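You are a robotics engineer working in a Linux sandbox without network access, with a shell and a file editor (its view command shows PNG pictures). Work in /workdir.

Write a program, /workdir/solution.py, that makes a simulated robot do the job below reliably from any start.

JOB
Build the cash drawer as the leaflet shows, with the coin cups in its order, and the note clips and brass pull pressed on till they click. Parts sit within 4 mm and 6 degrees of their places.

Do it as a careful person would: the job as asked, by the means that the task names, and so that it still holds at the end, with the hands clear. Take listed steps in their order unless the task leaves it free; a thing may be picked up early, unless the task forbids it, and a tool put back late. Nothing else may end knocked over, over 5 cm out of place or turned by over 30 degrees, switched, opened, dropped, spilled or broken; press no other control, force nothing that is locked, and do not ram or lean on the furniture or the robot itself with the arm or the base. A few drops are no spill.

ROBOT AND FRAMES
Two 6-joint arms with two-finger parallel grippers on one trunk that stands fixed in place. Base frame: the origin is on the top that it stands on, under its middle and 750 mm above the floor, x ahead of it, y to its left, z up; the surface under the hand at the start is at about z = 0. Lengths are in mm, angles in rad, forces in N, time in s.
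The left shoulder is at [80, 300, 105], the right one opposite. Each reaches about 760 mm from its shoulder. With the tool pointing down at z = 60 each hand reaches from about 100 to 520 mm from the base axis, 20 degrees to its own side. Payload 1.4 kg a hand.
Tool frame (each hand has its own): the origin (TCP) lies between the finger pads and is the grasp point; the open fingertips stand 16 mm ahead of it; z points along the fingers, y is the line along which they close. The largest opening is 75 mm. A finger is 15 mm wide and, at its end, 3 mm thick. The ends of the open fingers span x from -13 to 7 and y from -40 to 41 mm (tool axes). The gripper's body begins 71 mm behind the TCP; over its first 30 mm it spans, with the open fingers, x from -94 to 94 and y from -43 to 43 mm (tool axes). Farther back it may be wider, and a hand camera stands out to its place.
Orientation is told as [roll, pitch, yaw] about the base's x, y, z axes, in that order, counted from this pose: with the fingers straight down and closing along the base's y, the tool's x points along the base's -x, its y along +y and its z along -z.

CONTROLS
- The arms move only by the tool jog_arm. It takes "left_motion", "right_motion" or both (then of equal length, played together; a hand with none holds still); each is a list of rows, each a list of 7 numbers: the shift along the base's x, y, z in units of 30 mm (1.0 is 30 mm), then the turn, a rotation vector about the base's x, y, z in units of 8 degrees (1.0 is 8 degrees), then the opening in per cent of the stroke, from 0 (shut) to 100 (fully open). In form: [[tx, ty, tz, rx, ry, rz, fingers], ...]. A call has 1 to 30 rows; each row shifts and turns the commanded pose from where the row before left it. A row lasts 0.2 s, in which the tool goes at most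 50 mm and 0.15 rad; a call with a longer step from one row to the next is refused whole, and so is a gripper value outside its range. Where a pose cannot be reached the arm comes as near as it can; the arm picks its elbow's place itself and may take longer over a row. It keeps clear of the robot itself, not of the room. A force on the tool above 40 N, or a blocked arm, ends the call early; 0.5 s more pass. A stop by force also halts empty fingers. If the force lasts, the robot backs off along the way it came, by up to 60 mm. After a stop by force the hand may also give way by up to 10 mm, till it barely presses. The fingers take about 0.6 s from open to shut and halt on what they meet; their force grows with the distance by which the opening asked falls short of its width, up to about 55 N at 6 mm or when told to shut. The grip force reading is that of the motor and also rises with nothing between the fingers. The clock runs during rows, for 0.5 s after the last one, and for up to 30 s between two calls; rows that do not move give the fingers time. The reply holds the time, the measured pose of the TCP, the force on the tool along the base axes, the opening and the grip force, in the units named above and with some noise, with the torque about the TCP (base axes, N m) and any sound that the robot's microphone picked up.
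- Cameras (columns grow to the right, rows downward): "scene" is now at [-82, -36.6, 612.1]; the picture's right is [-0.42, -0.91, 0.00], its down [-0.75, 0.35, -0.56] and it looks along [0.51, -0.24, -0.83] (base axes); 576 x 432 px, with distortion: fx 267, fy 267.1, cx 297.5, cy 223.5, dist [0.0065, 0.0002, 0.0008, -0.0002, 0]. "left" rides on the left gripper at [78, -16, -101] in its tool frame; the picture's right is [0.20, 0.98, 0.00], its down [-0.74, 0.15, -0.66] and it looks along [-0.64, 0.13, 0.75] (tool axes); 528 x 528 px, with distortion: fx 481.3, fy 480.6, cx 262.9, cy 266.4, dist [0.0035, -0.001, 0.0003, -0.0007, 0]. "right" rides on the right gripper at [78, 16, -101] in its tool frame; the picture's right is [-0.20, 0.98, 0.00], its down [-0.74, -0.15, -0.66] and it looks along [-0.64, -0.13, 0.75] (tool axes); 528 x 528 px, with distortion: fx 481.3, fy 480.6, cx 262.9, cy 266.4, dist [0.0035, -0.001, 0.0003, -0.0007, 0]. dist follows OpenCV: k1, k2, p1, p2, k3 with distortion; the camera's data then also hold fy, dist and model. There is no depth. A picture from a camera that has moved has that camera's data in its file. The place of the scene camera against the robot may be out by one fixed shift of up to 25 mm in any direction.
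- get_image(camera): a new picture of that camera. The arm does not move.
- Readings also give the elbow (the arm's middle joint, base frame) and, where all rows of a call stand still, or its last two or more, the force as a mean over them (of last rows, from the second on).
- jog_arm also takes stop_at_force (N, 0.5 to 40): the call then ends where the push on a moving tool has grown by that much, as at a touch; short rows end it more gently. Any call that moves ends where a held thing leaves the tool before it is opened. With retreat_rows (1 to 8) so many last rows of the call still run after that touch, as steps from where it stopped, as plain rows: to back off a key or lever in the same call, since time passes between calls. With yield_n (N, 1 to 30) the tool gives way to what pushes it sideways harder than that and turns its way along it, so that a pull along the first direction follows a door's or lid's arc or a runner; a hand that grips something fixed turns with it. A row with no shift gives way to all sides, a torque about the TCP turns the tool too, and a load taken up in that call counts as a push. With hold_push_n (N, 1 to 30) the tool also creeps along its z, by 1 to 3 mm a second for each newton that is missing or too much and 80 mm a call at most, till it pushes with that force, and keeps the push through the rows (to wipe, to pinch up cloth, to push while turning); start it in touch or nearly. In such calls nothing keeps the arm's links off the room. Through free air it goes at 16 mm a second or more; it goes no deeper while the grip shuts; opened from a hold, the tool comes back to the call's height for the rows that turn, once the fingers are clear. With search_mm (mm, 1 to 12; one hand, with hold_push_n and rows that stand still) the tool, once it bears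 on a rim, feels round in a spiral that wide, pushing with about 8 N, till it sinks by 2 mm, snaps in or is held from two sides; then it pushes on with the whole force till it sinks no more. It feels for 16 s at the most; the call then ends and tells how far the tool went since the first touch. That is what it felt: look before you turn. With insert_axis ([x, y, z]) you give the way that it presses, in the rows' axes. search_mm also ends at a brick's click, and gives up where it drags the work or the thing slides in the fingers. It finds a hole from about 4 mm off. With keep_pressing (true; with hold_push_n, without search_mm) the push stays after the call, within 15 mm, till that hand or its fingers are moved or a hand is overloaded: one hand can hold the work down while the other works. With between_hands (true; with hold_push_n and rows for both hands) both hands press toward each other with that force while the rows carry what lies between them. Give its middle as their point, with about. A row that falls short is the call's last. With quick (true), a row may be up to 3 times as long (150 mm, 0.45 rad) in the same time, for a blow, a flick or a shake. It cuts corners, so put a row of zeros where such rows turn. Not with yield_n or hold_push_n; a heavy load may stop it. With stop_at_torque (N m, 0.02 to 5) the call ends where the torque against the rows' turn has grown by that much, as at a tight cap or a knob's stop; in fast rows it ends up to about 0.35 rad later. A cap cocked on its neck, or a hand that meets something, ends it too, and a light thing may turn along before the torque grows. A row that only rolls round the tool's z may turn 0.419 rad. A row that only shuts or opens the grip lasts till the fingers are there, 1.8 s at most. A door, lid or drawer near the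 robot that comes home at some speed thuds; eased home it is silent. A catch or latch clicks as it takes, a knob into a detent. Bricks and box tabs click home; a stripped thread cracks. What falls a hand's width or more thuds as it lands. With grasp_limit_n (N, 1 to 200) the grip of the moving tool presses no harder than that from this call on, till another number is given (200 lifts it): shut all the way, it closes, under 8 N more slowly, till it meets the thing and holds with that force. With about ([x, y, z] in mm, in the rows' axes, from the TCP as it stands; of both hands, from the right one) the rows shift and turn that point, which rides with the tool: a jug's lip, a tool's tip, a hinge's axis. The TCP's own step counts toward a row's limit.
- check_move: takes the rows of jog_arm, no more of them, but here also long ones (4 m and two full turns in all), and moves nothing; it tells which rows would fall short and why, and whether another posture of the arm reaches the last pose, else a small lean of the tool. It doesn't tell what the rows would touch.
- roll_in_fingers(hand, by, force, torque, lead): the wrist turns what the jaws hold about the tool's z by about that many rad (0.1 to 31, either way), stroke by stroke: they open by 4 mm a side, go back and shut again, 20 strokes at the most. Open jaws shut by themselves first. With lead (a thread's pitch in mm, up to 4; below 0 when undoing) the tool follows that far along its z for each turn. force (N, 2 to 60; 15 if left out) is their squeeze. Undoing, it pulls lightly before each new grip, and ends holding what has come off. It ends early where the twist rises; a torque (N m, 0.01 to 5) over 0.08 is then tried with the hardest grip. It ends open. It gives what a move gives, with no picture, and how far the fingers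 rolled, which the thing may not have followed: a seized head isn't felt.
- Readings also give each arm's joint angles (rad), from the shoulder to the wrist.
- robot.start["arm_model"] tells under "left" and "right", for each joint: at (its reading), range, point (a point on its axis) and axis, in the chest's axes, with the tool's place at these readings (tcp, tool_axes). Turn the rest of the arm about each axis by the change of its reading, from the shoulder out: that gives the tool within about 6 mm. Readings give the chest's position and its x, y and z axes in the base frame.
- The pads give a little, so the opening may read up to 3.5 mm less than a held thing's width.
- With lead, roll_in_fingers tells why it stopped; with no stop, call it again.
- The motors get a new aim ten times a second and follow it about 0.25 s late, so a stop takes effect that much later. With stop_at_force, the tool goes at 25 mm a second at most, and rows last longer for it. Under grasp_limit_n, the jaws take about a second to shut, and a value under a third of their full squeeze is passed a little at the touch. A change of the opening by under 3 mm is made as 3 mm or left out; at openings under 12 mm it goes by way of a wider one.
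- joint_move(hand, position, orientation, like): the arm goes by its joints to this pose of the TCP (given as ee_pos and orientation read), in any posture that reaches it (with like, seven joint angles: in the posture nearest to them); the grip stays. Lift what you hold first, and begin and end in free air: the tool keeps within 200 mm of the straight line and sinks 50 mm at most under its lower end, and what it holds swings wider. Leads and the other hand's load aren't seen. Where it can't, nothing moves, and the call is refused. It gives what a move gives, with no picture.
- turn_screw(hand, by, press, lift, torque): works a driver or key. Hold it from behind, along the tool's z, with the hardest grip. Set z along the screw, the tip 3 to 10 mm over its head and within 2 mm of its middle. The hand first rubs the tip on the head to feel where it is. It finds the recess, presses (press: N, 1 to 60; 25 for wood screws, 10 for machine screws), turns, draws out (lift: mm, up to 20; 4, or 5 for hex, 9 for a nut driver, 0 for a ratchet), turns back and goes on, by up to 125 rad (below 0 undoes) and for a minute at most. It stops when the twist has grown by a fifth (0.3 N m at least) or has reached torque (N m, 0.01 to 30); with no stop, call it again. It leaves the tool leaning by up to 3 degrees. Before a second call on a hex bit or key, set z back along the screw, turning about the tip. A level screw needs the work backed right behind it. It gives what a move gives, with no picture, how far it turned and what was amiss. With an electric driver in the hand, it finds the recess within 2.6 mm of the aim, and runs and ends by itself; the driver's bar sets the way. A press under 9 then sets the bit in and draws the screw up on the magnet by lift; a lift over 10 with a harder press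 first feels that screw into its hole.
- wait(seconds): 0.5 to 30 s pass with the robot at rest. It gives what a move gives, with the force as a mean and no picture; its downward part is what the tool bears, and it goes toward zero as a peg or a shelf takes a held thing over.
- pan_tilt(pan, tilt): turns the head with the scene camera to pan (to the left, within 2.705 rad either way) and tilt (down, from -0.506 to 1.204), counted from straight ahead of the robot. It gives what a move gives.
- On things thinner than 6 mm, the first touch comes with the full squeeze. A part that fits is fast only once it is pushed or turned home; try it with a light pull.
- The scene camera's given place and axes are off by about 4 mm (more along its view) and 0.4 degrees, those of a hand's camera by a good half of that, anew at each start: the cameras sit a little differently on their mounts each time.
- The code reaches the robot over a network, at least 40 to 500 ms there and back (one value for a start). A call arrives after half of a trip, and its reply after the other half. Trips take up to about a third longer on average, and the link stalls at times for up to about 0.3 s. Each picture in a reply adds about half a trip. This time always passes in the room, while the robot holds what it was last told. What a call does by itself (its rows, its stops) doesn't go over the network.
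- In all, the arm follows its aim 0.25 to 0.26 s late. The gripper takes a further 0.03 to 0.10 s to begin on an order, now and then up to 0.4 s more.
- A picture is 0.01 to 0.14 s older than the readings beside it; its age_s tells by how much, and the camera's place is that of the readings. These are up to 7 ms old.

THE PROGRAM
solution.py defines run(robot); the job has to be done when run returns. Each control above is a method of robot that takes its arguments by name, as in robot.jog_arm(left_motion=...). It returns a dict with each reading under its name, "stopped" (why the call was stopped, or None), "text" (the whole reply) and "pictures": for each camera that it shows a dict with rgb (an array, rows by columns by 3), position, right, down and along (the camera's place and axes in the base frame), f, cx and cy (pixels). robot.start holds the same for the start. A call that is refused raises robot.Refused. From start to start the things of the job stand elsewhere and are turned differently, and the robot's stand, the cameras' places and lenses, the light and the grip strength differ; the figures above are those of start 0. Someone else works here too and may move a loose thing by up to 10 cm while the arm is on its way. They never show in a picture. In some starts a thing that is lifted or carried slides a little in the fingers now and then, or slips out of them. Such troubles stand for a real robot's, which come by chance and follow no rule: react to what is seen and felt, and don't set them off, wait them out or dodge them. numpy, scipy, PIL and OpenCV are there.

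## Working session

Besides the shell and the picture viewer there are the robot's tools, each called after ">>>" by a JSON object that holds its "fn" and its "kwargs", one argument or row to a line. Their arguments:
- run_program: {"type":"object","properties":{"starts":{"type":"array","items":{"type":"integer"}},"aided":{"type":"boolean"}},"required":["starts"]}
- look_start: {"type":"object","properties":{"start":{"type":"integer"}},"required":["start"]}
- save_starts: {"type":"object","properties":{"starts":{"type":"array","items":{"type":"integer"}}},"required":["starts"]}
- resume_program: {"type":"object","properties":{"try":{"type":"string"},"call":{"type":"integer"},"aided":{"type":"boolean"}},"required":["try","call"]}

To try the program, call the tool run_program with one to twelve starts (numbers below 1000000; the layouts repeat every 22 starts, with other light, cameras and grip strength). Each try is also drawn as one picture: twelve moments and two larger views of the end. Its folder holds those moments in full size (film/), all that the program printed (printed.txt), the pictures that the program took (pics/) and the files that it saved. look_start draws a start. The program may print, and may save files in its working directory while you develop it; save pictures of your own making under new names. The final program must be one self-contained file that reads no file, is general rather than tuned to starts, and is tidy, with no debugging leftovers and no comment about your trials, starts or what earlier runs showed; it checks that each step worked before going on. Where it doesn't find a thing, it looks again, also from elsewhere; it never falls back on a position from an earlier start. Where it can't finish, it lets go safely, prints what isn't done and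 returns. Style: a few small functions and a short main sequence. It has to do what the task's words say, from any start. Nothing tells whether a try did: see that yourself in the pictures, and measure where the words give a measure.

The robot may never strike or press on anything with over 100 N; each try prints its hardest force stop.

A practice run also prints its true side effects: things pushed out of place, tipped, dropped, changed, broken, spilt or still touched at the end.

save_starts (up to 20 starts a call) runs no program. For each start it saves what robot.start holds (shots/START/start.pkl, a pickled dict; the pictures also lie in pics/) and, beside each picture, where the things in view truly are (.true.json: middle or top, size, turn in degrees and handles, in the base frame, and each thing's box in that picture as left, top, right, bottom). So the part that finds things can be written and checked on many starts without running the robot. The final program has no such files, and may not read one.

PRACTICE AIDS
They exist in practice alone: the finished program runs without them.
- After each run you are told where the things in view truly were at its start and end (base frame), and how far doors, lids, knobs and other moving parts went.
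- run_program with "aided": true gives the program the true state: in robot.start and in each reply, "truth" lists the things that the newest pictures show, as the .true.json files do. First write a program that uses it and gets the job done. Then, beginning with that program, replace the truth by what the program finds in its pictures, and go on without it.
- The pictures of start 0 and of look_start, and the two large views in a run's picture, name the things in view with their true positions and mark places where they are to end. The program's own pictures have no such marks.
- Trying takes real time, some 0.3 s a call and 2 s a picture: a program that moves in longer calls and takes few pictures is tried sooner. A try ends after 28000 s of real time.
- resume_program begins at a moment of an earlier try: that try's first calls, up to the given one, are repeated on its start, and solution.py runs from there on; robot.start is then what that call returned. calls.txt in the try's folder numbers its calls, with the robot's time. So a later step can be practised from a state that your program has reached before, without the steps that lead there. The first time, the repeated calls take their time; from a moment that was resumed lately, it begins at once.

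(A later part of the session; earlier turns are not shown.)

```bash
cd /workdir; cat src/f_finding.py
```

```text
# ---------------------------------------------------------------- finding things

# Brightness, red against blue and purple against green, beside the table's: mean and scatter.
COLOURS = {'table': ([-0.1, 0, 0], [0.3, 0.05, 0.03]), 'wood': ([-0.45, 0.22, -0.02], [0.45, 0.16, 0.06]),
           'white': ([-0.17, -0.2, 0.01], [0.25, 0.06, 0.04]), 'black': ([-1.1, -0.21, 0.04], [0.42, 0.1, 0.04]),
           'red': ([-0.95, 0.65, 0.5], [0.35, 0.2, 0.17]), 'yellow': ([-0.65, 0.88, -0.46], [0.3, 0.2, 0.09]),
           'green': ([-0.9, -0.3, -0.53], [0.35, 0.14, 0.18]), 'blue': ([-0.85, -0.9, 0.07], [0.35, 0.27, 0.07]),
           'brass': ([-0.4, 0.62, -0.27], [0.4, 0.25, 0.07]), 'pale': ([0.15, -0.11, 0], [0.2, 0.04, 0.03])}
ALIKE = {'white': ['black', 'pale'], 'black': ['white'], 'yellow': ['brass'], 'brass': ['yellow', 'red']}


def on_table(world, points, margin=0):
    """Whether points are over this job's part of the table."""
    x, y, _ = np.moveaxis(apply(inv(world.jig.pose), points), -1, 0)
    back = np.select([y > 400 - margin, y > 60 - margin, y > margin - 120], [70, 155, 230], 175)
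    return (x > margin - 400) & (x < back - margin) & (np.abs(y) < 560 - margin)


def colour_shares(world, view):
    """For each colour, how likely each pixel is to be of it."""
    if 'shares' not in view.maps:
        bare = view.open.copy()
        for node, shape in world.things():
            view.paint(bare, shape, node.pose, 0)
        pixels = np.argwhere(bare[::4, ::4])[:, ::-1] * 4
        u, v = pixels[on_table(world, view.on_level(pixels, 0), 15)].T
        if len(u) > 600:
            world.table_colours[view.camera] = np.median(view.colour[v, u], 0)
        colour = cv2.GaussianBlur(view.colour, (0, 0), 0.7) - world.table_colours.get(view.camera, np.median(view.colour, (0, 1)))
        odds = np.array([(1 + (((colour - mean) / scatter) ** 2).sum(-1) / 4) ** -4 / np.prod(scatter)
                         for mean, scatter in np.array(list(COLOURS.values()), np.float32)])
        view.maps['shares'] = dict(zip(COLOURS, odds / odds.sum(0)))
    return view.maps['shares']


def likeness(world, view, part):
    """For each pixel, from -1 to 1, how much it looks like the part and not like something known."""
    shares, others = colour_shares(world, view), np.zeros_like(view.open)
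    for node, shape in world.things(part):
        if part.colour == 'white' or node in world.parts and node.colour != 'wood':
            view.paint(others, shape, node.pose, 1)
    like = 2 * shares[part.colour] + sum(shares[name] for name in ALIKE.get(part.colour, ())) - 1
    return np.where(cv2.dilate(others, np.ones((5, 5))), like * (like < 0) / 4, like) * view.open


def blobs(world, view, part, point, scatter):
    """The middles of patches of the part's colour and size, on or over the table; the clearest and nearest to a point first."""
    size = np.median(np.ptp(part.kind.lumps[0], axis=0)) * view.focal[0] / norm(point - view.camera.pose[:3, 3])
    like = np.maximum(likeness(world, view, part), 0)
    patch = cv2.GaussianBlur(like, (0, 0), size / 3) - cv2.GaussianBlur(like, (0, 0), size)
    pixels = np.argwhere((patch > 0.04) & (patch == cv2.dilate(patch, np.ones((int(size) + 3,) * 2))))[:, ::-1]
    pixels = pixels[on_table(world, view.on_level(pixels, 10)) | on_table(world, view.on_level(pixels, 60), 15)]
    away = norm(view.on_level(pixels, point[2]) - point)
    return pixels[np.argsort(-patch[pixels[:, 1], pixels[:, 0]] / (1 + (away / scatter) ** 2))]


def overlap(view, like, part, T, reach):
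    """The best score of the part's silhouette, in square mm, and the pose that has it, within a reach in mm of a pose."""
    middle = apply(T, [part.shape.middle])
    scale = view.focal[0] / norm(middle[0] - view.camera.pose[:3, 3])
    inside = view.paint(np.zeros_like(view.open), part.kind.painted, T, 1)
    u, v, width, height = cv2.boundingRect(inside)
    if not width:
        return 0, T
    slide, rim, step = int(reach * scale), int(4 * scale) + 2, 1 + (scale > 1.2)
    inside = np.pad(inside[v:v + height, u:u + width], rim)
    around = cv2.dilate(inside, np.ones((2 * rim + 1,) * 2)) - inside
    window = cv2.getRectSubPix(np.pad(like, 1), np.add(inside.shape[::-1], 2 * slide), (u + width / 2 + 0.5, v + height / 2 + 0.5))
    window, inside, around = (image[::step, ::step].astype(np.float32) for image in (window, inside, around))
    scores = cv2.matchTemplate(window, inside, cv2.TM_CCORR) - cv2.matchTemplate(np.maximum(window, 0), around, cv2.TM_CCORR) / 2
    _, best, _, corner = cv2.minMaxLoc(scores)
    moved = view.on_level(view.project(middle) + np.multiply(corner, step) - slide, middle[0, 2])
    return best * (step / scale) ** 2, pose(*(moved - middle)[0]) @ T


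def guesses(view, like, part, rest, pixels):
    """Scores and poses, the best first, in which the part would cover patches of its colour."""
    found, reach = [], part.shape.radius / 3
    for pixel, yaw, lump in itertools.product(pixels, np.arange(0, 360, max(5, 480 / part.shape.radius)), part.kind.lumps):
        anchor = apply(pose(yaw=yaw) @ rest, [(lump.min(0) + lump.max(0)) / 2])
        T = pose(*(view.on_level(pixel[None], anchor[0, 2]) - anchor)[0], yaw=yaw) @ rest
        found.append(overlap(view, like, part, T, reach))
    return sorted((guess for guess in found if guess[0] > 40), key=lambda guess: -guess[0])


def apart(part, T, other):
    return norm(apply(T - other, part.shape.corners)).mean()


def distinct(part, poses, least, count):
    """The first few poses that are at least so far apart."""
    kept = []
    for T in poses:
        if len(kept) < count and all(apart(part, T, other) > least for other in kept):
            kept.append(T)
    return kept


def try_pose(view, body, T, doubt, riders=()):
    """What would come of laying a body at a pose and fitting it, with what rides on it, to a picture."""
    kalman = body.kalman
    saved = kalman.x.copy(), kalman.cov.copy(), body.base, body.parent, body.known
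    body.lay(T, doubt)
    share, weight = overall(fit(view, [body, *riders], 0))
    trial = SimpleNamespace(start=T, doubt=doubt, pose=body.pose, share=share, weight=weight, score=(share - 0.35) * weight)
    kalman.x, kalman.cov, body.base, body.parent, body.known = saved
    return trial


def colour_found(world, view, part, T):
    """How likely each pixel is to be of the part's colour, where it should show if it has a pose."""
    inside = view.paint(np.zeros_like(view.open), part.kind.painted, T, 1)
    pixels = np.argwhere((inside * view.open)[::2, ::2])[:, ::-1] * 2
    placed = [(part.kind.painted, T)] + [(shape, node.pose) for node, shape in world.things(part)]
    u, v = pixels[view.cast([(shape, inv(view.camera.pose) @ T) for shape, T in placed], pixels)[2] == 0].T
    return colour_shares(world, view)[part.colour][v, u]


def looks_right(world, view, part, T):
    """Whether the part has its colour where it should show. Wood is too like the table to tell."""
    found = [1] if part.colour == 'wood' else colour_found(world, view, part, T)
    return np.sum(found) > 0.3 * len(found)


def floor_under(world, point):
    """What a thing at a point would rest on, as a pose: the case's bottom, the rack's or the table."""
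    for body, top in (world.case, 8), (world.rack, 6):
        if body.shape.gap(apply(inv(body.pose), [[*point[:2], 3]]))[0] < 0:
            return pose(z=top)
    return pose()


def lay_flat(world, part):
    """If the part is all but at rest on its floor, takes it to be so."""
    to_floor = inv(floor_under(world, part.middle))
    for rest in part.kind.rests:
        T = to_floor @ part.pose @ inv(rest)
        if abs(T[2, 3]) < 5 and T[2, 2] > 0.996:
            for k, sigma in (2, 0.3), (3, 0.004), (4, 0.004):
                T = to_floor @ part.pose @ inv(rest)
                world.kalman.observe((adjoint(rest) @ part.jacobian())[k], [-T[2, 3], -T[2, 1], T[2, 0]][k - 2], sigma)
            return


def clash(world, part, T):
    """A penalty for a pose at which the part would reach into the table or into other things."""
    points, others = apply(pose(z=3) @ T, part.kind.painted.skin(6)), [body for body in world.bodies if body.sure and body is not part]
    inside = sum((body.shape.gap(apply(inv(body.pose), points)) < -1.5).sum() for body in others)
    return min(inside, 20) + 3 * max(0, -4 - apply(T, part.shape.corners)[:, 2].min())


def is_taken(world, part, T):
    """Whether another part of the same kind is known to have this pose."""
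    return any(other.sure and other.kind is part.kind and apart(part, T, other.pose) < 15 for other in world.parts if other is not part)


def weigh_poses(world, view, part, point, earlier):
    """Trials of the ways in which a part might lie near a point, the best first."""
    like, pixels = likeness(world, view, part), blobs(world, view, part, point, 80)[:2]
    rests = [floor_under(world, point) @ rest for rest in part.kind.rests] + part.kind.propped
    found = [guesses(view, like, part, rest, pixels) for rest in rests]
    least = 0.5 * max([score for options in found for score, _ in options], default=0)
    poses = list(earlier)
    for options in found:
        poses += distinct(part, [T for score, T in options if score > least], 9, 4)
    tilt = min(6, 400 / part.shape.radius)
    trials = [try_pose(view, part, T, [4, 4, 6, tilt, tilt, 6]) for T in poses]
    best = distinct(part, [trial.pose for trial in sorted(trials, key=lambda trial: -trial.score)], 9, 3)
    trials += [try_pose(view, part, T @ turn, [3, 3, 3, tilt, tilt, 3]) for T in best for turn in (pose(), pose(yaw=180))]
    for trial in trials:
        trial.score += overlap(view, like, part, trial.pose, 0)[0] / 0.9 / part.shape.radius
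        trial.score += 6 * (trial.pose[2, 2] > 0.98) - clash(world, part, trial.pose)
    return sorted((trial for trial in trials if not is_taken(world, part, trial.pose)), key=lambda trial: -trial.score)


def sees(world, view, part):
    """Corrects the camera, then the part's pose; true if the part is where it was thought to be."""
    world.orient(view, part)
    for slack in 1, 2, 0:
        share, weight = fit(view, [part], 0.5)[part]
        if share >= 0.5 and weight > 8:
            return True
        part.doubt(spread(slack * np.array([3, 3, 2, 1, 1, 2]), pose(*part.shape.middle)))
    return False


def look_at(world, part, point, eyes):
    """A picture of the part's surroundings from a new side."""
    view = world.look(world.arms, point, 190 + part.shape.radius * 0.8, [part], eyes)
    eyes.append(view.camera.pose[:3, 3])
    return view


def confirm(world, part):
    """Whether the part still lies where it is thought to, and the same way round."""
    eyes = []
    for _ in range(2):
        before, view = part.middle, look_at(world, part, part.middle, eyes)
        if sees(world, view, part) and looks_right(world, view, part, part.pose) and norm(part.middle - before) < 15:
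            same, turned = (try_pose(view, part, part.pose @ pose(yaw=yaw), [2, 2, 1, 1, 1, 1]) for yaw in (0, 180))
            if same.share > (0.62 if part.colour == 'wood' else 0.45):
                return turned.score < same.score * 1.1 and not is_taken(world, part, part.pose)
    return False


def examine(world, part, point, earlier):
    """Looks near a point from several sides, till one way for the part to lie there clearly leads."""
    eyes, votes, misses = [], [], 0
    while len(votes) < 5 and misses < 2:
        view = look_at(world, part, point, eyes)
        world.orient(view, part)
        trials = likely_poses(world, view, part, point, earlier)
        if not trials:
            misses += 1
            continue
        best = trials[0]
        rival = max([trial.score for trial in trials if apart(part, trial.pose, best.pose) > 10], default=0)
        votes.append((best.pose, min(best.score - rival + 3, 25)))
        lead = sum(margin if apart(part, T, best.pose) < 12 else -margin / 2 for T, margin in votes)
        if lead > (20 if part.kind is CUP else 26) - 5 * max(0, len(votes) - 2):
            part.lay(best.start, best.doubt)
            fit(view, [part], 0)
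            lay_flat(world, part)
            return True
        point, earlier = apply(best.pose, [part.shape.middle])[0], distinct(part, [trial.pose for trial in trials], 10, 3)
    return False


def likely_poses(world, view, part, point, earlier=()):
    """As weigh_poses, but nothing unless the best of them is convincing."""
    trials = [trial for trial in weigh_poses(world, view, part, point, earlier) if trial.share > 0.52 and trial.weight > 12]
    return trials if trials and looks_right(world, view, part, trials[0].pose) else []


def frozen(world, view):
    """Two copies of a view that stay valid when its camera moves on: the whole, and one without the edges of known things."""
    view = copy.copy(view)
    view.camera = SimpleNamespace(pose=view.camera.pose, kalman=world.kalman, jacobian=lambda: 0)
    view.scene = [(body, body.shape) for body in world.bodies]
    known, stray = view.outline([body for body in world.bodies if body.known]), copy.copy(view)
    lines = np.rint(np.stack([known.pixels - known.along, known.pixels + known.along], 1)).astype(np.int32)
    stray.open, stray.maps = cv2.polylines(view.open.copy(), list(lines), False, 0, 2), {}
    return view, stray


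def fallen_poses(views, board, point, roll):
    """The poses of a board, near a point and a roll about its length, that best lay its long edges on those of some pictures."""
    size = np.ptp(board.shape.corners, axis=0)
    half, lengthwise = np.sort(size)[[2, 0, 1]] / 2, pose(yaw=90 * (size[0] < size[1]))
    x, y = (board.pose @ lengthwise)[:2, 0]
    points, runs, _ = Shape([box(*np.outer(half, [-1, 1]).ravel())]).edge_pieces(30)

    def poses(samples):
        turns = Rotation.from_euler('xyz', [roll, 0, np.degrees(np.arctan2(y, x))] + samples[:, 3:] * [10, 11, 25], degrees=True)
        heights = np.abs(samples[:, 2]) * 28 + np.abs(turns.as_matrix()[:, 2]) @ half - 3
        return from_twist(np.c_[point[:2] + samples[:, :2] * 50, heights, turns.as_rotvec()])

    def score(samples, blur):
        T, total = poses(samples), -samples ** 2 @ [0.1, 0.1, 0.1, 0.5, 0.1, 0.1]
        for view in views:
            eye = (inv(poses(np.zeros((1, 6)))[0]) @ view.camera.pose)[:3, 3]
            shows = (np.isclose(np.abs(points), half) & (points * (eye - points) > 0)).any(1) & (norm(runs) > 10)
            outline = Outline(points=points[shows], runs=runs[shows], weight=np.ones(shows.sum()))
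            total += view.edge_score(outline, inv(view.camera.pose) @ T, blur)
        return total
    best = poses(anneal(score, 6, (10, 10, 10, 6, 6, 4, 4, 2, 2), 150000, 300)[None])[0]
    return [best @ pose(roll=over, yaw=around) @ inv(lengthwise) for over in (0, 180) for around in (0, 180)]


def try_board(world, views, board, T):
    """What would come of fitting a board to several pictures. It is unlikely to have turned end for end."""
    kalman, half = world.kalman, np.ptp(board.shape.corners, axis=0) / 2
    saved, ahead = (kalman.x.copy(), kalman.cov.copy(), board.base, board.parent), board.pose[:3, half.argmax()]
    for _ in range(2):
        board.put(T, spread(np.r_[4, 4, 4, 250 / np.sqrt(half @ half - half ** 2)]))
        share, weight = overall({view: fit(view, [board], 0)[board] for view in views})
        T = board.pose
    score = (share - 0.5) * weight - clash(world, board, T) + 3 * len(views) * (T[:3, half.argmax()] @ ahead)
    trial = SimpleNamespace(pose=T, cov=kalman.cov[board.slots, board.slots], share=share, weight=weight, score=score)
    kalman.x, kalman.cov, board.base, board.parent = saved
    return trial


def examine_board(world, board, point, poses):
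    """As examine, for a board, which may have come down across other things and is known by its edges alone."""
    eyes, views = [], []
    while len(views) < 6:
        view = look_at(world, board, point, eyes)
        world.orient(view, board)
        views.append(frozen(world, view))
        if len(views) < 2:
            continue
        whole, stray = zip(*views)
        poses = poses + [T for roll in range(0, 180, 30) for T in fallen_poses(stray, board, point, roll)]
        best, *others = sorted((try_board(world, whole, board, T) for T in distinct(board, poses, 4, 30)), key=lambda trial: -trial.score)
        rival = max(trial.score for trial in others if apart(board, trial.pose, best.pose) > 8)
        if len(views) > 2 and best.weight > 100 and best.share > 0.8 - 0.02 * len(views) and best.score - rival > 24 - 4 * len(views):
            board.put(best.pose, best.cov * 4)
            lay_flat(world, board)
            return True
        poses = [best.pose]
        if best.score > 8 * len(views):
            point = best.pose[:3, 3]
        elif len(views) > 3:
            break
    return False


def leads(world, part, last):
    """Points at which a part might be: where it was last, what the head sees, then what the hands see all over the table."""
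    centre = np.array([220, 0, 15])
    for T in last:
        centre = np.minimum(apply(T, [part.shape.middle])[0], [np.inf, np.inf, 45])
        yield centre
    grid = np.array([[x, y, 15] for x in (330, 170, 450, 30) for y in range(-640, 561, 160)])
    grid = sorted(grid[on_table(world, grid)], key=lambda point: norm(point - centre))
    if part in world.boards:
        yield from grid[:8]
        return
    view = world.look_from_above()
    yield from view.on_level(blobs(world, view, part, centre, 300)[:3], 15)
    for point in grid:
        try:
            view = world.look(world.arms, point, 300)
        except Trouble:
            continue
        world.orient(view)
        for trial in likely_poses(world, view, part, point)[:1]:
            yield apply(trial.pose, [part.shape.middle])[0]


def find(world, part):
    """Searches the table for a part."""
    last = [part.pose] * (part.known or part in world.boards)
    part.known = False
    for point in leads(world, part, last):
        with suppress(Trouble):
            if (examine_board if part in world.boards else examine)(world, part, point, last):
                part.known = part.sure = True
                part.failed *= any(apart(part, T, part.pose) < 10 for T in last)
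                return
    raise Lost('it is nowhere to be seen')


def locate(world, part):
    """Makes sure of a part's place. After failed grasps it is not enough that it seems to be where it was."""
    part.sure = False
    part.sure = part.known and len(part.failed) < 2 and confirm(world, part)
    if not part.sure:
        find(world, part)


def has_moved(world, view, part):
    """Whether the place of a part is in view but lacks its colour."""
    found = [] if part.colour == 'wood' else colour_found(world, view, part, part.pose)
    return len(found) > 12 and np.mean(found) < 0.15


def spot_fixed(world, body, anchors, doubt, riders=()):
    """Finds a big fixed thing with the head, trying from each of some poses."""
    for pan in 0, -0.45, 0.45:
        view = world.look_from_above(pan)
        best = max((try_pose(view, body, T, doubt, riders) for T in anchors), key=lambda trial: trial.score)
        if best.share > 0.5 and best.weight > 40:
            body.lay(best.pose, doubt)
            return fit(view, [body, *riders], 0)
    raise Trouble(f'the {body.name} is not to be seen')


def find_station(world):
    """Finds the jig with the case, and beside it the rack, the holder and the leaflet."""
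    world.case.put(pose(), spread([0.3, 0.3, 0.01, 0, 0, 0.05]), world.jig)
    world.rack.put(pose(21, -345), spread([3, 3, 0.01, 0, 0, 0.5]), world.jig)
    world.holder.put(pose(127, 315), spread([3, 3, 0.01, 0, 0, 0.5]), world.jig)
    for part, seat in zip(world.boards, (pose(28, 0, 32), pose(-14, 0, 23), *(pose(x, 0, 29, yaw=-90) for x in (-52, -90)), pose(80, 0, 41))):
        part.put(seat, spread([2, 2, 0.3, 1, 1, 0.5]), world.rack)
    for part, seat in zip(world.clips + [world.pull], (pose(0, 0, 50), pose(0, 50, 50), pose(0, -50, 50), pose(-50, -107, 30))):
        part.put(seat, spread([1, 1, 1.5, 1, 1, 2]), world.holder)
    riders = [world.case, world.rack, world.holder, *world.boards]
    support = spot_fixed(world, world.jig, [pose(330, y) for y in range(-320, 161, 60)], [40, 40, 0.01, 0, 0, 3], riders)
    for body in [world.jig, *riders, *world.clips, world.pull]:
        body.known, body.sure = True, body in (world.jig, *riders[:3]) or support.get(body, [0])[0] > 0.6
    spot_fixed(world, world.leaflet, [world.jig.pose @ pose(185, y) for y in range(-340, -130, 40)], [15, 20, 0.01, 0, 0, 5])


def read_leaflet(world):
    """Gives each cup its place in the leaflet's view from above, and puts the outer ones first in line."""
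    eyes, colours = [], [cup.colour for cup in world.cups]
    for _ in range(5):
        view = look_at(world, world.leaflet, apply(world.leaflet.pose @ LEAFLET_FACE, [[-20, -99, 45]])[0], eyes)
        world.leaflet.doubt(spread([3, 3, 1, 1, 1, 1]))
        if not sees(world, view, world.leaflet):
            continue
        shares, readings = colour_shares(world, view), []
        for dy, dz in itertools.product(range(-6, 7, 2), repeat=2):
            patches = [box(0, 0, -3, 3, -4, 4) + [0, -99 + 0.288 * y + dy, 27 + dz] for y in CUP_ROW]
            pixels = view.project(apply(world.leaflet.pose @ LEAFLET_FACE, patches))
            match = np.array([view.lookup(shares[colour] * view.open, pixels).mean(1) for colour in colours]).T
            order = linear_sum_assignment(-match)[1]
            readings.append((np.sqrt(match[range(6), order]).mean(), list(order)))
        clearness, order = max(readings)
        if clearness > 0.7:
            for k, y in zip(order, CUP_ROW):
                world.cups[k].goal = pose(-74.5, y, 8)
            return world.cups.sort(key=lambda cup: -abs(cup.goal[1, 3]))
    raise Trouble('the leaflet cannot be read')
```

```bash
cd /workdir; cat src/g_planning.py
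```

```text
# ---------------------------------------------------------------- planning

PLAY_ROOM = 12
RELAY_COST, PASSING_COST = 5, 6
SKEWS = [pose(z=10) @ pose(roll=roll, yaw=yaw) @ pose(z=-10) for roll in (0, 9, -9) for yaw in (0, 12, -12)]


def tool_costs(world, part, T, options, lift=28, margin=0.02):
    """What each of some grasps costs each arm with the part at a pose; infinite if out of reach or blocked."""
    tools, widths = T @ np.array([grasp.pose for grasp in options]), np.array([grasp.width for grasp in options])
    slant, costs = np.degrees(np.arccos(np.clip(-tools[:, 2, 2], -1, 1))), np.full((2, len(options)), np.inf)
    for row, arm in zip(costs, world.arms):
        k = np.nonzero((slant < 62) & (norm(tools[:, :3, 3] - arm.points[1]) < 700))[0]
        if not len(k):
            continue
        q, miss = arm.solve(tools[k], margin=margin)
        others, misses = arm.solve(np.array([pose(z=lift) @ tools[k], tools[k] @ pose(z=-28)]), q, margin=margin)
        miss, gaps = np.maximum(miss, misses.max(0)), np.full(len(k), 6.0)
        for width, angles in itertools.product(set(widths[k]), (q, *others)):
            left = np.nonzero((miss < 8) & (widths[k] == width) & (gaps > 0.5))[0]
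            if len(left):
                gaps[left] = np.minimum(gaps[left], world.room(arm, angles[left], width + PLAY_ROOM, [part, arm.other]))
        stretch = np.maximum(0, 1.15 - others[0, :, 2]) / 0.22
        cramp = np.maximum(0, 1 - np.abs(np.array([q, *others])[..., None] - arm.limits).min((0, 2, 3)) / 0.12)
        row[k] = np.where((gaps > 0.5) & (miss < 8), miss + (6 - gaps) * 0.8 + stretch ** 2 + 1.5 * cramp ** 2, np.inf)
    return costs + (slant / 25) ** 2 / 2 + [grasp.cost / 2 for grasp in options]


def spot_costs(world, part, place, options):
    """As tool_costs for a spot on the table, which should not be close to the robot's own body."""
    feet = np.array([[0, 0]] + [arm.points[0, :2] for arm in world.arms])
    return tool_costs(world, part, place, options) + max(0, 200 - norm(feet - place[:2, 3]).min()) / 25


def picking_costs(world, part):
    """The costs of taking the part from where it lies, and for each grasp the skew with which to come at it."""
    options = part.kind.grasps
    costs = [tool_costs(world, part, part.pose, options)]
    if costs[0].min() > 3 and part not in world.boards:
        costs += [2.5 + tool_costs(world, part, part.pose, [skewed(grasp, skew) for grasp in options]) for skew in SKEWS[1:]]
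    costs = np.array(costs)
    for arm, failed in part.failed:
        costs[:, world.arms.index(arm)] += [4 / (1 + np.abs(grasp.pose - failed.pose)[:3, :3].sum()) for grasp in options]
    return costs.min(0), costs.argmin(0)


def skewed(grasp, skew):
    return SimpleNamespace(**{**vars(grasp), 'pose': grasp.pose @ skew})


def fitting_costs(world, part, goal):
    costs = tool_costs(world, part, world.case.pose @ goal, part.kind.grasps, part.kind.entry + 12, 0.03)
    return np.where(['fit' in grasp.uses for grasp in part.kind.grasps], costs, np.inf)


@lru_cache(maxsize=None)
def passing_costs(kind):
    """What it costs to pass a part from each grasp to each other one; infinite where the hands would touch."""
    costs = np.full((len(kind.grasps),) * 2, np.inf)
    givers = [grasp for grasp in kind.grasps if 'fit' not in grasp.uses]
    for taker in (grasp for grasp in kind.grasps if 'take' in grasp.uses):
        hand = np.r_[finger_shape(round(taker.width + PLAY_ROOM)).skin(7), HAND.skin(24)]
        for width, group in itertools.groupby(givers, lambda grasp: grasp.width):
            numbers, poses = zip(*((grasp.number, grasp.pose) for grasp in group))
            points = apply(inv(np.array(poses)) @ taker.pose, hand)
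            gaps = np.minimum(finger_shape(round(min(75, width + PLAY_ROOM))).gap(points), HAND.gap(points)).min(1)
            costs[numbers, taker.number] = np.where(gaps > 6, PASSING_COST + (30 - gaps) / 6, np.inf)
    return costs


@lru_cache(maxsize=None)
def change_costs(kind):
    """What it costs to get from each grasp of each arm to each other: by keeping it, or by passing the part over, or over and back."""
    passing = passing_costs(kind)
    keeping = np.where(np.eye(len(passing)), 0, np.inf)
    for grasp in kind.grasps:
        if 'take' in grasp.uses:
            keeping = np.minimum(keeping, passing[:, [grasp.number]] + passing[grasp.number])
    return np.block([[keeping, passing], [passing, keeping]])


@lru_cache(maxsize=None)
def holding_out(arm):
    """Many postures in which an arm holds its hand out between the two arms, not upward."""
    random, found = np.random.default_rng(0), []
    for _ in range(20):
        q = random.uniform(*(arm.limits + [0.15, -0.15]).T, (20000, 6))
        T = arm.forward(q, raw=True)
        found.append(q[(np.abs(T[:, :3, 3] - [280, 0, 240]) < [130, 170, 90]).all(1) & (T[:, 2, 2] < 0)])
    return np.vstack(found)


def meeting(world, giver, given, grasp, count=None):
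    """Joint angles at which an arm holds out a part so that the other gets it in a grasp; None if there are none."""
    taker, q = giver.other, holding_out(giver)[:count]
    T = giver.forward(q) @ inv(given) @ grasp.pose
    q, T = q[T[:, 2, 2] < 0], T[T[:, 2, 2] < 0]
    if not len(q):
        return None
    taken, miss = taker.solve(np.array([T, T @ pose(z=-60)]), margin=0.12)
    ends = [np.linspace(*arm.links(angles).swapaxes(0, 1)[[1, 3]], 6, axis=1) for arm, angles in ((giver, q), (taker, taken[0]))]
    good = (miss.max(0) < 2) & (norm(ends[0][:, None] - ends[1][:, :, None]).min((1, 2)) > 150)
    costs = np.where(good, norm((np.array([q, taken[0]]) - giver.usual) * [0.5, 1, 1, 0.7, 1.5, 0.3]).sum(0), np.inf)
    for k in np.argsort(costs)[:min(20, good.sum())]:
        if min(world.room(giver, q[[k]], but=[taker]).min(), world.room(taker, taken[:, k], but=[giver]).min()) > 25:
            return q[k]


def free_places(world, part, count):
    """Poses on the table that is seen to be bare, the roomier ones first."""
    view, cell = world.overview, 5
    grid = np.stack(np.mgrid[0:520:cell, -700:700:cell, 5:6], -1)[:, :, 0].astype(float)
    shares = colour_shares(world, view)
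    bare = view.lookup((shares['table'] + shares['wood'] + shares['pale']) * view.open, view.project(grid)) > 0.5
    for node, shape in world.things(part) + [(world.case, DRAWER)]:
        bare &= shape.gap(apply(inv(node.pose), grid)) > 3
    room = cv2.distanceTransform(np.pad(bare & on_table(world, grid), 1).astype(np.uint8), cv2.DIST_L2, 3) * cell
    spots = grid[bare][world.random.integers(bare.sum(), size=3000)] * [1, 1, 0]
    rests = np.array(part.kind.rests)[world.random.integers(-2, len(part.kind.rests), size=len(spots)).clip(0)]
    places = from_twist(np.c_[spots, np.zeros((len(spots), 2)), world.random.uniform(-np.pi, np.pi, len(spots))]) @ rests
    rows, columns, _ = np.moveaxis(((apply(places, part.shape.skin(18)) - grid[0, 0]) / cell + 1.5).astype(int), -1, 0)
    gaps = room[rows.clip(0, len(room) - 1), columns.clip(0, room.shape[1] - 1)].min(1)
    order = np.argsort(world.random.uniform(0, 25, len(gaps)) - np.minimum(gaps, 45))
    return places[order[gaps[order] > 14]][:count]


def relays(world, part, start, end, aside):
    """The part's place (None) and, where needed or if it is to be put `aside`, spots on the table that lead there.

    With each come the costs of getting home from it in each grasp of each arm.
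    """
    change, least = change_costs(part.kind), start.min() + end.min()
    held = (start[:, None] + change).min(0)
    places, costs, taken, onward = [None], [end], [np.full(end.size, np.inf)], np.array([np.inf if aside else 0])
    spots = free_places(world, part, 240) if (held + end + onward).min() > least + RELAY_COST else []
    for first in range(0, len(spots), 20):
        for place in spots[first:first + 20]:
            places.append(place)
            costs.append(spot_costs(world, part, place, part.kind.grasps).ravel())
            taken.append((costs[-1][:, None] + change).min(0))
        legs = np.array([(row + costs).min(1) for row in taken]) + RELAY_COST * (1 + 2 * part.kind.topples)
        rest = np.r_[0, legs[1:, 0]]
        for _ in range(3):
            rest = np.minimum(rest, (legs + rest).min(1))
        onward = np.r_[onward[0], rest[1:]]
        if ((held + costs).min(1) + onward).min() < least + RELAY_COST + 3 + first / 12:
            break
    return places, costs + onward[:, None]


def handovers(world, arm, first, last, kind, wanted):
    """For each passing on the way from one grasp to another, what each grasp of the taker is worth; None if the hands cannot meet.

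    `wanted` holds the costs of ending in each grasp with this arm and with the other.
    """
    passing = passing_costs(kind)
    if last >= len(passing):
        steps, costs = [first, last - len(passing)], [wanted[1]]
    elif last != first:
        steps, costs = [first, (passing[first] + passing[:, last]).argmin(), last], [(passing + wanted[0]).min(1), wanted[0]]
    else:
        return []
    pairs = zip((arm, arm.other), steps, steps[1:])
    return costs if all(meeting(world, giver, kind.grasps[k].pose, kind.grasps[n], 400) is not None for giver, k, n in pairs) else None


def next_leg(world, part, aside=False):
    """The first leg of the cheapest way home: arm, grasp, handovers and the place to go to."""
    start, skews = picking_costs(world, part)
    end = fitting_costs(world, part, part.goal)
    if start.min() + end.min() == np.inf:
        raise Trouble('no grasp gets at it' if start.min() == np.inf else 'its place is out of reach')
    places, costs = relays(world, part, start.ravel(), end.ravel(), aside)
    ways, count = start.reshape(-1, 1) + change_costs(part.kind), len(part.kind.grasps)
    while True:
        totals = (ways.min(0) + costs).min(1)
        if totals.min() == np.inf:
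            raise Trouble('no grasp takes it to its place')
        wanted = costs[totals.argmin()]
        first, last = np.unravel_index((ways + wanted).argmin(), ways.shape)
        side, k = divmod(first, count)
        passes = handovers(world, world.arms[side], k, (last - side * count) % (2 * count), part.kind, np.roll(wanted.reshape(2, -1), side, 0))
        if passes is not None:
            return SimpleNamespace(arm=world.arms[side], grasp=part.kind.grasps[k], skew=SKEWS[skews[side, k]],
                                   passes=passes, place=places[totals.argmin()])
        ways[first, last] = np.inf


def share_out_holes(world):
    """Gives each free hole to the clip that suits it, and puts the clips in order: the middle hole has least room."""
    clips = [clip for clip in world.clips if not clip.fitted]
    holes, costs = [clip.goal for clip in clips], []
    for clip in clips:
        held = (picking_costs(world, clip)[0].reshape(-1, 1) + change_costs(CLIP)).min(0)
        for hole in holes:
            end, there = fitting_costs(world, clip, hole).ravel(), apart(clip, clip.pose, world.case.pose @ hole) < 8
            costs.append(-99 if there else min((held + end).min(), held.min() + end.min() + RELAY_COST + 3, 99))
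    for clip, k in zip(clips, linear_sum_assignment(np.reshape(costs, (len(clips), -1)))[1]):
        clip.goal = holes[k]
    world.clips.sort(key=lambda clip: abs(clip.goal[1, 3] - 1))


def loose_parts(world, *but):
    return [part for part in world.parts if part.known and part.parent in (None, world.rack) and not part.fitted and part not in but]


def in_the_way(world, part):
    """Loose parts that stand where the part is to go, or that it would hem in there."""
    found, goal = [], world.case.pose @ part.goal
    for other in loose_parts(world, part):
        gap = part.shape.gap(apply(inv(goal) @ other.pose, other.shape.skin(9)), 60.0).min()
        if gap < 8:
            found.append(other)
        elif gap < 60 and part in world.boards:
            now = picking_costs(world, other)[0].min()
            world.planned = [(SimpleNamespace(pose=goal), part.shape)]
            found += [other] * int(picking_costs(world, other)[0].min() > now + 3)
            world.planned = []
    return found


def hemming_in(world, part):
    """If no grasp gets at the part, the loose parts around it that can be moved, the nearest first."""
    gaps = {other: part.shape.gap(apply(inv(part.pose) @ other.pose, other.shape.skin(9)), 80.0).min() for other in loose_parts(world, part)}
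    near = sorted((other for other in gaps if gaps[other] < 80), key=gaps.get)
    if not near or picking_costs(world, part)[0].min() < 9:
        return []
    return [other for other in near if picking_costs(world, other)[0].min() < 9]
```

```bash
cd /workdir; cat src/h_handling.py src/i_main.py
```

```text
# ---------------------------------------------------------------- handling

PECKS = np.array([[np.cos(a), np.sin(a)] for a in np.arange(6) * np.pi / 3])
PECKS = np.r_[PECKS, PECKS[:, ::-1] * 1.75, [[0, 2.8], [0, -2.8], [2.1, 0], [-2.1, 0]]]
SEAT = 5  # a part that is blocked no higher than this is on its seat


def hold(arm, part, grasp):
    """Makes the part ride in the hand, square between the pads."""
    error = to_twist(inv(arm.pose) @ part.pose @ grasp.pose) * [1, 0, 1, 0, 1, 0]
    local = from_twist(error) @ inv(grasp.pose)
    part.put(local, spread([1.5, 0.3, 1.5, 0.7, 1.5, 0.5], inv(local)), arm)
    arm.load, part.sure, part.clicked = part, False, False


def stand_off(world, arm, tool, least):
    """A tool pose drawn back at least so far, and till the fingers can open wide."""
    poses = tool @ np.array([pose(z=-least - more) for more in range(0, 51, 10)])
    q = arm.solve(poses, lever=60)[0]
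    return poses[np.min([world.room(arm, q, opening) for opening in (35, 55, 75)], 0).clip(max=4).argmax()]


def come_over(world, arm, part, tool):
    """Brings the hand to just short of a pose on the part, and makes sure that the part is still there."""
    world.travel(arm, arm.solve(stand_off(world, arm, part.pose @ tool, 55), lever=60)[0])
    for _ in range(3):
        before = part.pose @ tool
        if not sees(world, world.snap(arm), part):
            raise Trouble('it is not where it was')
        if norm(to_twist(inv(before) @ part.pose @ tool) * [1, 1, 1, 60, 60, 60]) < 6:
            break
        arm.line(stand_off(world, arm, part.pose @ tool, 50))
    arm.line(stand_off(world, arm, part.pose @ tool, 30), 10, free=True)
    if not sees(world, world.snap(arm), part):
        raise Trouble('it is not where it was')


def grab(world, arm, part, grasp, skew=SKEWS[0]):
    """Shuts a hand on the part. The grasp stays on the part's list of failed ones till the caller strikes it off."""
    tool = grasp.pose @ skew
    part.failed.append((arm, grasp))
    come_over(world, arm, part, tool)
    arm.open(grasp.width + PLAY_ROOM)
    arm.settle(stand_off(world, arm, part.pose @ tool, 30), 2.5)
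    arm.line(part.pose @ tool, 10, free=True)
    arm.settle(part.pose @ tool)
    if norm((inv(part.pose @ tool) @ arm.pose)[:3, 3]) > 5:
        raise Trouble('the hand does not get to it')
    arm.open(0, grasp.squeeze)
    arm.grasp = grasp
    if not arm.grips():
        raise Trouble(f'the fingers shut to {arm.width} mm')
    hold(arm, part, grasp)


def pick(world, part, leg):
    """Takes the part and lifts it, right out of the drawer if it is in there. If it slides to the fingertips, it is put back."""
    arm, off, place = leg.arm, astray(world, part).mean(0), part.pose
    grab(world, arm, part, leg.grasp, leg.skew)
    arm.line(pose(z=max(28, (part.kind.entry + 10 - off[2]) * (norm(off[:2]) < 10))) @ arm.pose, 10, free=True)
    look_at_load(world, arm)
    if (part.local @ leg.grasp.pose)[2, 3] > 16:
        lower(world, arm, place)
        raise Trouble('it slid in the fingers')
    part.failed.pop()


def pass_over(world, giver, wanted):
    """Hands the load to the other arm, in the cheapest grasp that it can reach; `wanted` holds what each will cost later."""
    part = giver.load
    costs = passing_costs(part.kind)[giver.grasp.number] + wanted
    for grasp in sorted(itertools.compress(part.kind.grasps, costs < np.inf), key=lambda grasp: costs[grasp.number]):
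        angles = meeting(world, giver, inv(part.local), grasp)
        if angles is not None:
            world.travel(giver, angles)
            grab(world, giver.other, part, grasp)
            release(world, giver)
            look_at_load(world, giver.other)
            return part.failed.pop()
    raise Trouble('the hands cannot meet')


def release(world, arm, force=0, back=60):
    """Opens the hand, while it bears down with a force, and backs it away."""
    arm.load = None
    arm.push(force)
    arm.open(arm.width + PLAY_ROOM)
    arm.line(stand_off(world, arm, arm.pose, back), 12, free=True)
    arm.open(75)


def look_at_load(world, arm):
    """Measures how the held part lies in the fingers. That it has slid or swung is believed only if that clearly fits better."""
    part, view, kalman = arm.load, world.snap(arm), world.kalman
    world.orient(view)
    x, cov, best = kalman.x, kalman.cov, None
    for slide, twist in (0.3, 0.1), (4, 0.1), (10, 6):
        kalman.x, kalman.cov = x, cov.copy()
        part.doubt(spread([slide, 0, slide, twist, slide, twist], inv(part.local)))
        share, weight = fit(view, [part])[part]
        if best is None or share > best.share + 0.025 and weight > 8:
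            best = SimpleNamespace(share=share, weight=weight, state=(kalman.x, kalman.cov))
        if best.weight < 8 or slide > 1 and best.share > 0.7:
            break
    kalman.x, kalman.cov = best.state
    if best.share < 0.5 and best.weight > 8:
        raise Trouble('it does not show in the hand')


def lower(world, arm, place):
    """Lowers the held part onto a place just under it, lets go and looks at it."""
    part = arm.load
    arm.line(pose(z=-7) @ place @ inv(part.local), 5)
    error = to_twist(part.pose @ inv(place) @ pose(*place[:2, 3]))
    part.lay(pose(*error[:2], yaw=np.degrees(error[5])) @ pose(*-place[:2, 3]) @ place, [3, 3, 0.3, 0.3, 0.3, 3])
    release(world, arm)
    part.sure, part.failed = sees(world, world.snap(arm), part), []


def set_down(world, arm, place):
    world.travel(arm, arm.solve(pose(z=25) @ place @ inv(arm.load.local), lever=60)[0])
    look_at_load(world, arm)
    lower(world, arm, place)


def aim(world, part, x, y, z, roll=0):
    """The tool pose that holds the part so far off its place."""
    return world.case.pose @ part.goal @ pose(x, y, z, roll) @ inv(part.local)


def astray(world, part):
    """How far the part's corners are off their places, along the case's axes."""
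    return apply(inv(world.case.pose) @ part.pose, part.shape.corners) - apply(part.goal, part.shape.corners)


def offset(world, part):
    """How far the part is off its place: across on average, and upward at its highest corner."""
    off = astray(world, part)
    return np.r_[off[:, :2].mean(0), off[:, 2].max()]


def step_down(world, arm, spot, depth=9):
    """Tries to lower the held part, level, by a step. Boards swing easily, so they are watched all the way."""
    part, before = arm.load, offset(world, arm.load)
    arm.line(aim(world, part, *spot - 0.6 * np.clip(before[:2] - spot, -1.5, 1.5), before[2] - depth), 3)
    if part in world.boards or offset(world, part)[2] > before[2] - depth + 4:
        look_at_load(world, arm)
    return offset(world, part)


def peck(world, arm, spot, height):
    """Lifts the held part off what blocks it at a height, and lowers it again at another spot."""
    over = aim(world, arm.load, *spot, height + 2.5)
    arm.line(over, 3)
    arm.settle(over, 0.7)
    return step_down(world, arm, spot, offset(world, arm.load)[2] - height + 7)


def downhill(world, part):
    """A step towards the lower side of a part that is held up at the other."""
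    return np.clip((inv(world.case.pose) @ part.pose)[:2, 2] * np.ptp(part.shape.corners, axis=0)[:2] / 2, -3, 3)


def has_swung(arm):
    return turn_between(inv(arm.grasp.pose), arm.load.local) > 16


def work_in(world, arm, until=-np.inf):
    """Lowers the held part, and feels about for the way on wherever it is blocked. Returns the height reached."""
    part, shift = arm.load, np.zeros(2)
    height = offset(world, part)[2]
    while height > until:
        way = np.array([part.kind.slack[int(height < part.kind.entry - 8)], 0])
        off, shift = step_down(world, arm, way + shift), shift * 0.6
        if off[2] > height - 3:
            pecks = PECKS * part.kind.stride
            height, pecks = off[2], list(pecks[np.argsort(norm(pecks - downhill(world, part)))])
            off = step_down(world, arm, off[:2], 11) if height > SEAT else off
            while off[2] > height - 3:
                if off[2] < SEAT or not pecks or has_swung(arm):
                    return off[2]
                off = peck(world, arm, way + shift + pecks.pop(0), height)
            shift = off[:2] - way
        height = off[2]
    return height


def wedge_in(world, arm):
    """Dips one bottom edge of a held cup beside its neighbour, if it has one, and shoves that aside with it."""
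    part = arm.load
    side = sum(np.sign(gap) for gap in [cup.goal[1, 3] - part.goal[1, 3] for cup in world.cups if cup.fitted] if abs(gap) < 45)
    if not side or work_in(world, arm, 52) > 52:
        return
    for roll in 12, 8:
        steps = (-4, 42, roll), (-4, 29, roll), (4, 29, roll), (-1, 19, 0)
        tools = np.array([aim(world, part, CUP.slack[1], side * y, z, -side * lean) for y, z, lean in steps])
        q, miss = arm.solve(tools, arm.q)
        if miss.max() < 1 and world.room(arm, q, but=[part]).min() > 2:
            for tool in tools:
                arm.line(tool, 3)
            return


def press(arm):
    """Presses down ever harder, till something clicks."""
    with suppress(Stopped):
        for force in range(8, 41, 4):
            if not arm.clicked:
                arm.push(force)


def line_up(world, arm):
    """Holds the part just over its way in."""
    part = arm.load
    for height in 20, 8:
        arm.line(aim(world, part, part.kind.slack[0], 0, part.kind.entry + height), 4, free=True)
        look_at_load(world, arm)
    arm.settle(aim(world, part, part.kind.slack[0], 0, part.kind.entry + 7), 1.0)


def fit_in(world, arm):
    """Works the held part into its place in the case, lets go and looks at it.

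    A board that has swung in the fingers, but is well inside its slots, is left to slide down by itself.
    """
    part, arm.clicked = arm.load, False
    world.travel(arm, arm.solve(aim(world, part, 0, 0, part.kind.entry + 28), lever=60)[0])
    for last_try in False, False, True:
        line_up(world, arm)
        if part.kind is CUP:
            wedge_in(world, arm)
        height = work_in(world, arm)
        inside = height < SEAT or has_swung(arm) and part in world.boards and height < part.kind.entry - 10
        if inside and norm(offset(world, part)[:2]) < 6:
            break
        if last_try or has_swung(arm):
            raise Trouble('it does not go in')
    if part.kind.clicks:
        press(arm)
    world.case.doubt(spread([0.6, 0.6, 0, 0, 0, 0.2]))
    part.put(part.goal, spread([3, 3, max(1, height / 2), 0.5, 0.5, 0.5]), world.case)
    release(world, arm, 9 * part.kind.clicks)
    part.clicked = arm.clicked
    part.sure = sees(world, world.snap(arm), part) and is_seated(world, part)


def is_seated(world, part):
    """Whether the part is seen at its place; heights are seen less well than the rest."""
    return norm(astray(world, part) * [1, 1, 0.7]).max() < 4 + 2 * part.clicked


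def put_away(world, arm):
    """Lifts what a hand holds clear of the drawer and sets it down: on the table, else across the case's walls."""
    part = arm.load
    places, held = list(free_places(world, part, 60)), skewed(arm.grasp, inv(part.local @ arm.grasp.pose))
    costs = [spot_costs(world, part, place, [held])[world.arms.index(arm), 0] for place in places]
    if part.kind in (BACK, RAIL, FRONT):
        places.append(world.case.pose @ pose(-0.25 * part.goal[0, 3], 0, part.kind.entry) @ part.goal)
        costs.append(99)
    if min(costs, default=np.inf) == np.inf:
        raise Trouble('there is no room to put it down')
    arm.line(pose(z=np.clip(80 - apply(part.pose, part.shape.corners)[:, 2].min(), 0, 75)) @ arm.pose, 6)
    set_down(world, arm, places[np.argmin(costs)])


def recover(world, part):
    """Frees the hands after a mishap, an empty one first."""
    for arm in sorted(world.arms, key=lambda arm: arm.load is not None):
        if arm.load:
            with suppress(Trouble):
                arm.push()
                put_away(world, arm)
        if arm.load:
            arm.load.lay(arm.load.pose, [10, 10, 10, 5, 5, 5])
        if arm.load or not world.is_parked(arm):
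            with suppress(Trouble):
                release(world, arm, back=50 * (arm.pose[2, 3] < 100 or arm.other.load is not None))
    part.sure = False


# ---------------------------------------------------------------- the job

def calibrate(world, arm):
    """Learns an arm's errors from pictures of the fixed things, taken from several sides."""
    marks = [(world.case, [x, y, 30]) for x in (70, -70) for y in (130, -130)]
    marks += [(world.rack, [0, 60, 30]), (world.rack, [-30, -60, 30]), (world.holder, [-30, -50, 30])]
    points = sorted((apply(body.pose, [point])[0] for body, point in marks), key=lambda point: norm(point - arm.points[0] - [220, 0, 0]))
    eyes, good, bad = [], 0, 0
    for point in points[:3] * 6:
        try:
            view = world.look([arm], point, 260 if good else 310, world.bodies, eyes, 18 if good > 1 else 29)
        except Trouble:
            continue
        eyes.append(arm.camera.pose[:3, 3])
        good, bad = (good + 1, 0) if world.orient(view) else (good, bad + 1)
        if good == 5:
            return
        if bad == 2:
            arm.forget()
            good = bad = 0
    raise Trouble(f'the {arm.side} arm could not be calibrated')


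def get_ready(world):
    """Finds the station, calibrates the arms and finds every part."""
    for arm in world.arms:
        arm.line(pose(-60, 0, 110) @ arm.pose, 30, free=True)
    find_station(world)
    for arm in world.arms[::-1]:
        calibrate(world, arm)
    for part in world.boards + [world.pull] + world.clips[::-1]:
        with suppress(Trouble):
            part.sure = confirm(world, part)
    for part in world.parts:
        if not part.sure:
            with suppress(Trouble):
                find(world, part)


def keep_track(world):
    """Looks over the table, and finds again whatever someone has moved."""
    view = world.look_from_above()
    for part in [part for part in world.parts if part.known and has_moved(world, view, part)]:
        part.fitted = False
        locate(world, part)


def carry(world, part, aside=False):
    """Takes a part one leg further: into the drawer, or to a spot on the table."""
    if not part.sure:
        locate(world, part)
    part.sure = False
    leg = next_leg(world, part, aside)
    pick(world, part, leg)
    for wanted in leg.passes:
        pass_over(world, part.parent, wanted)
    if leg.place is None:
        fit_in(world, part.parent)
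    else:
        set_down(world, part.parent, leg.place)


def advance(world, part):
    """Does the next thing that the part needs."""
    if not part.sure:
        locate(world, part)
    elif not is_seated(world, part) or part.kind.clicks and not part.clicked:
        keep_track(world)
        others = in_the_way(world, part) or hemming_in(world, part)
        carry(world, others[0] if others else part, aside=bool(others))
    else:
        part.put(part.goal, spread([1, 1.5, 0.2, 0.2, 0.2, 1.5] if part.kind is CUP else [0.4, 0.6, 0.2, 0.1, 0.1, 0.1]), world.case)
        part.fitted = True


def install(world, parts):
    """Fits parts one after the other, and starts over with one whenever something goes wrong."""
    while not all(part.fitted for part in parts):
        if parts is world.clips and all(clip.sure for clip in parts):
            share_out_holes(world)
        part = next(part for part in parts if not part.fitted)
        part.patience -= 1
        if part.patience < 0:
            raise Trouble(f'the {part.name} cannot be fitted')
        try:
            advance(world, part)
        except Exception as trouble:
            print(f'{part.name}: {trouble}')
            part.patience -= 8 * isinstance(trouble, Lost)
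            recover(world, part)


def run(robot):
    world = World(robot)
    try:
        get_ready(world)
        install(world, world.boards)
        read_leaflet(world)
        for parts in world.cups, world.clips, [world.pull]:
            install(world, parts)
        keep_track(world)
        install(world, world.parts)
    except Trouble as trouble:
        print('Stopped:', trouble)
    with suppress(Trouble):
        world.park()
    missing = [part.name for part in world.parts if not part.fitted]
    print('Not fitted: ' + ', '.join(missing) if missing else 'The cash drawer is built.')
```

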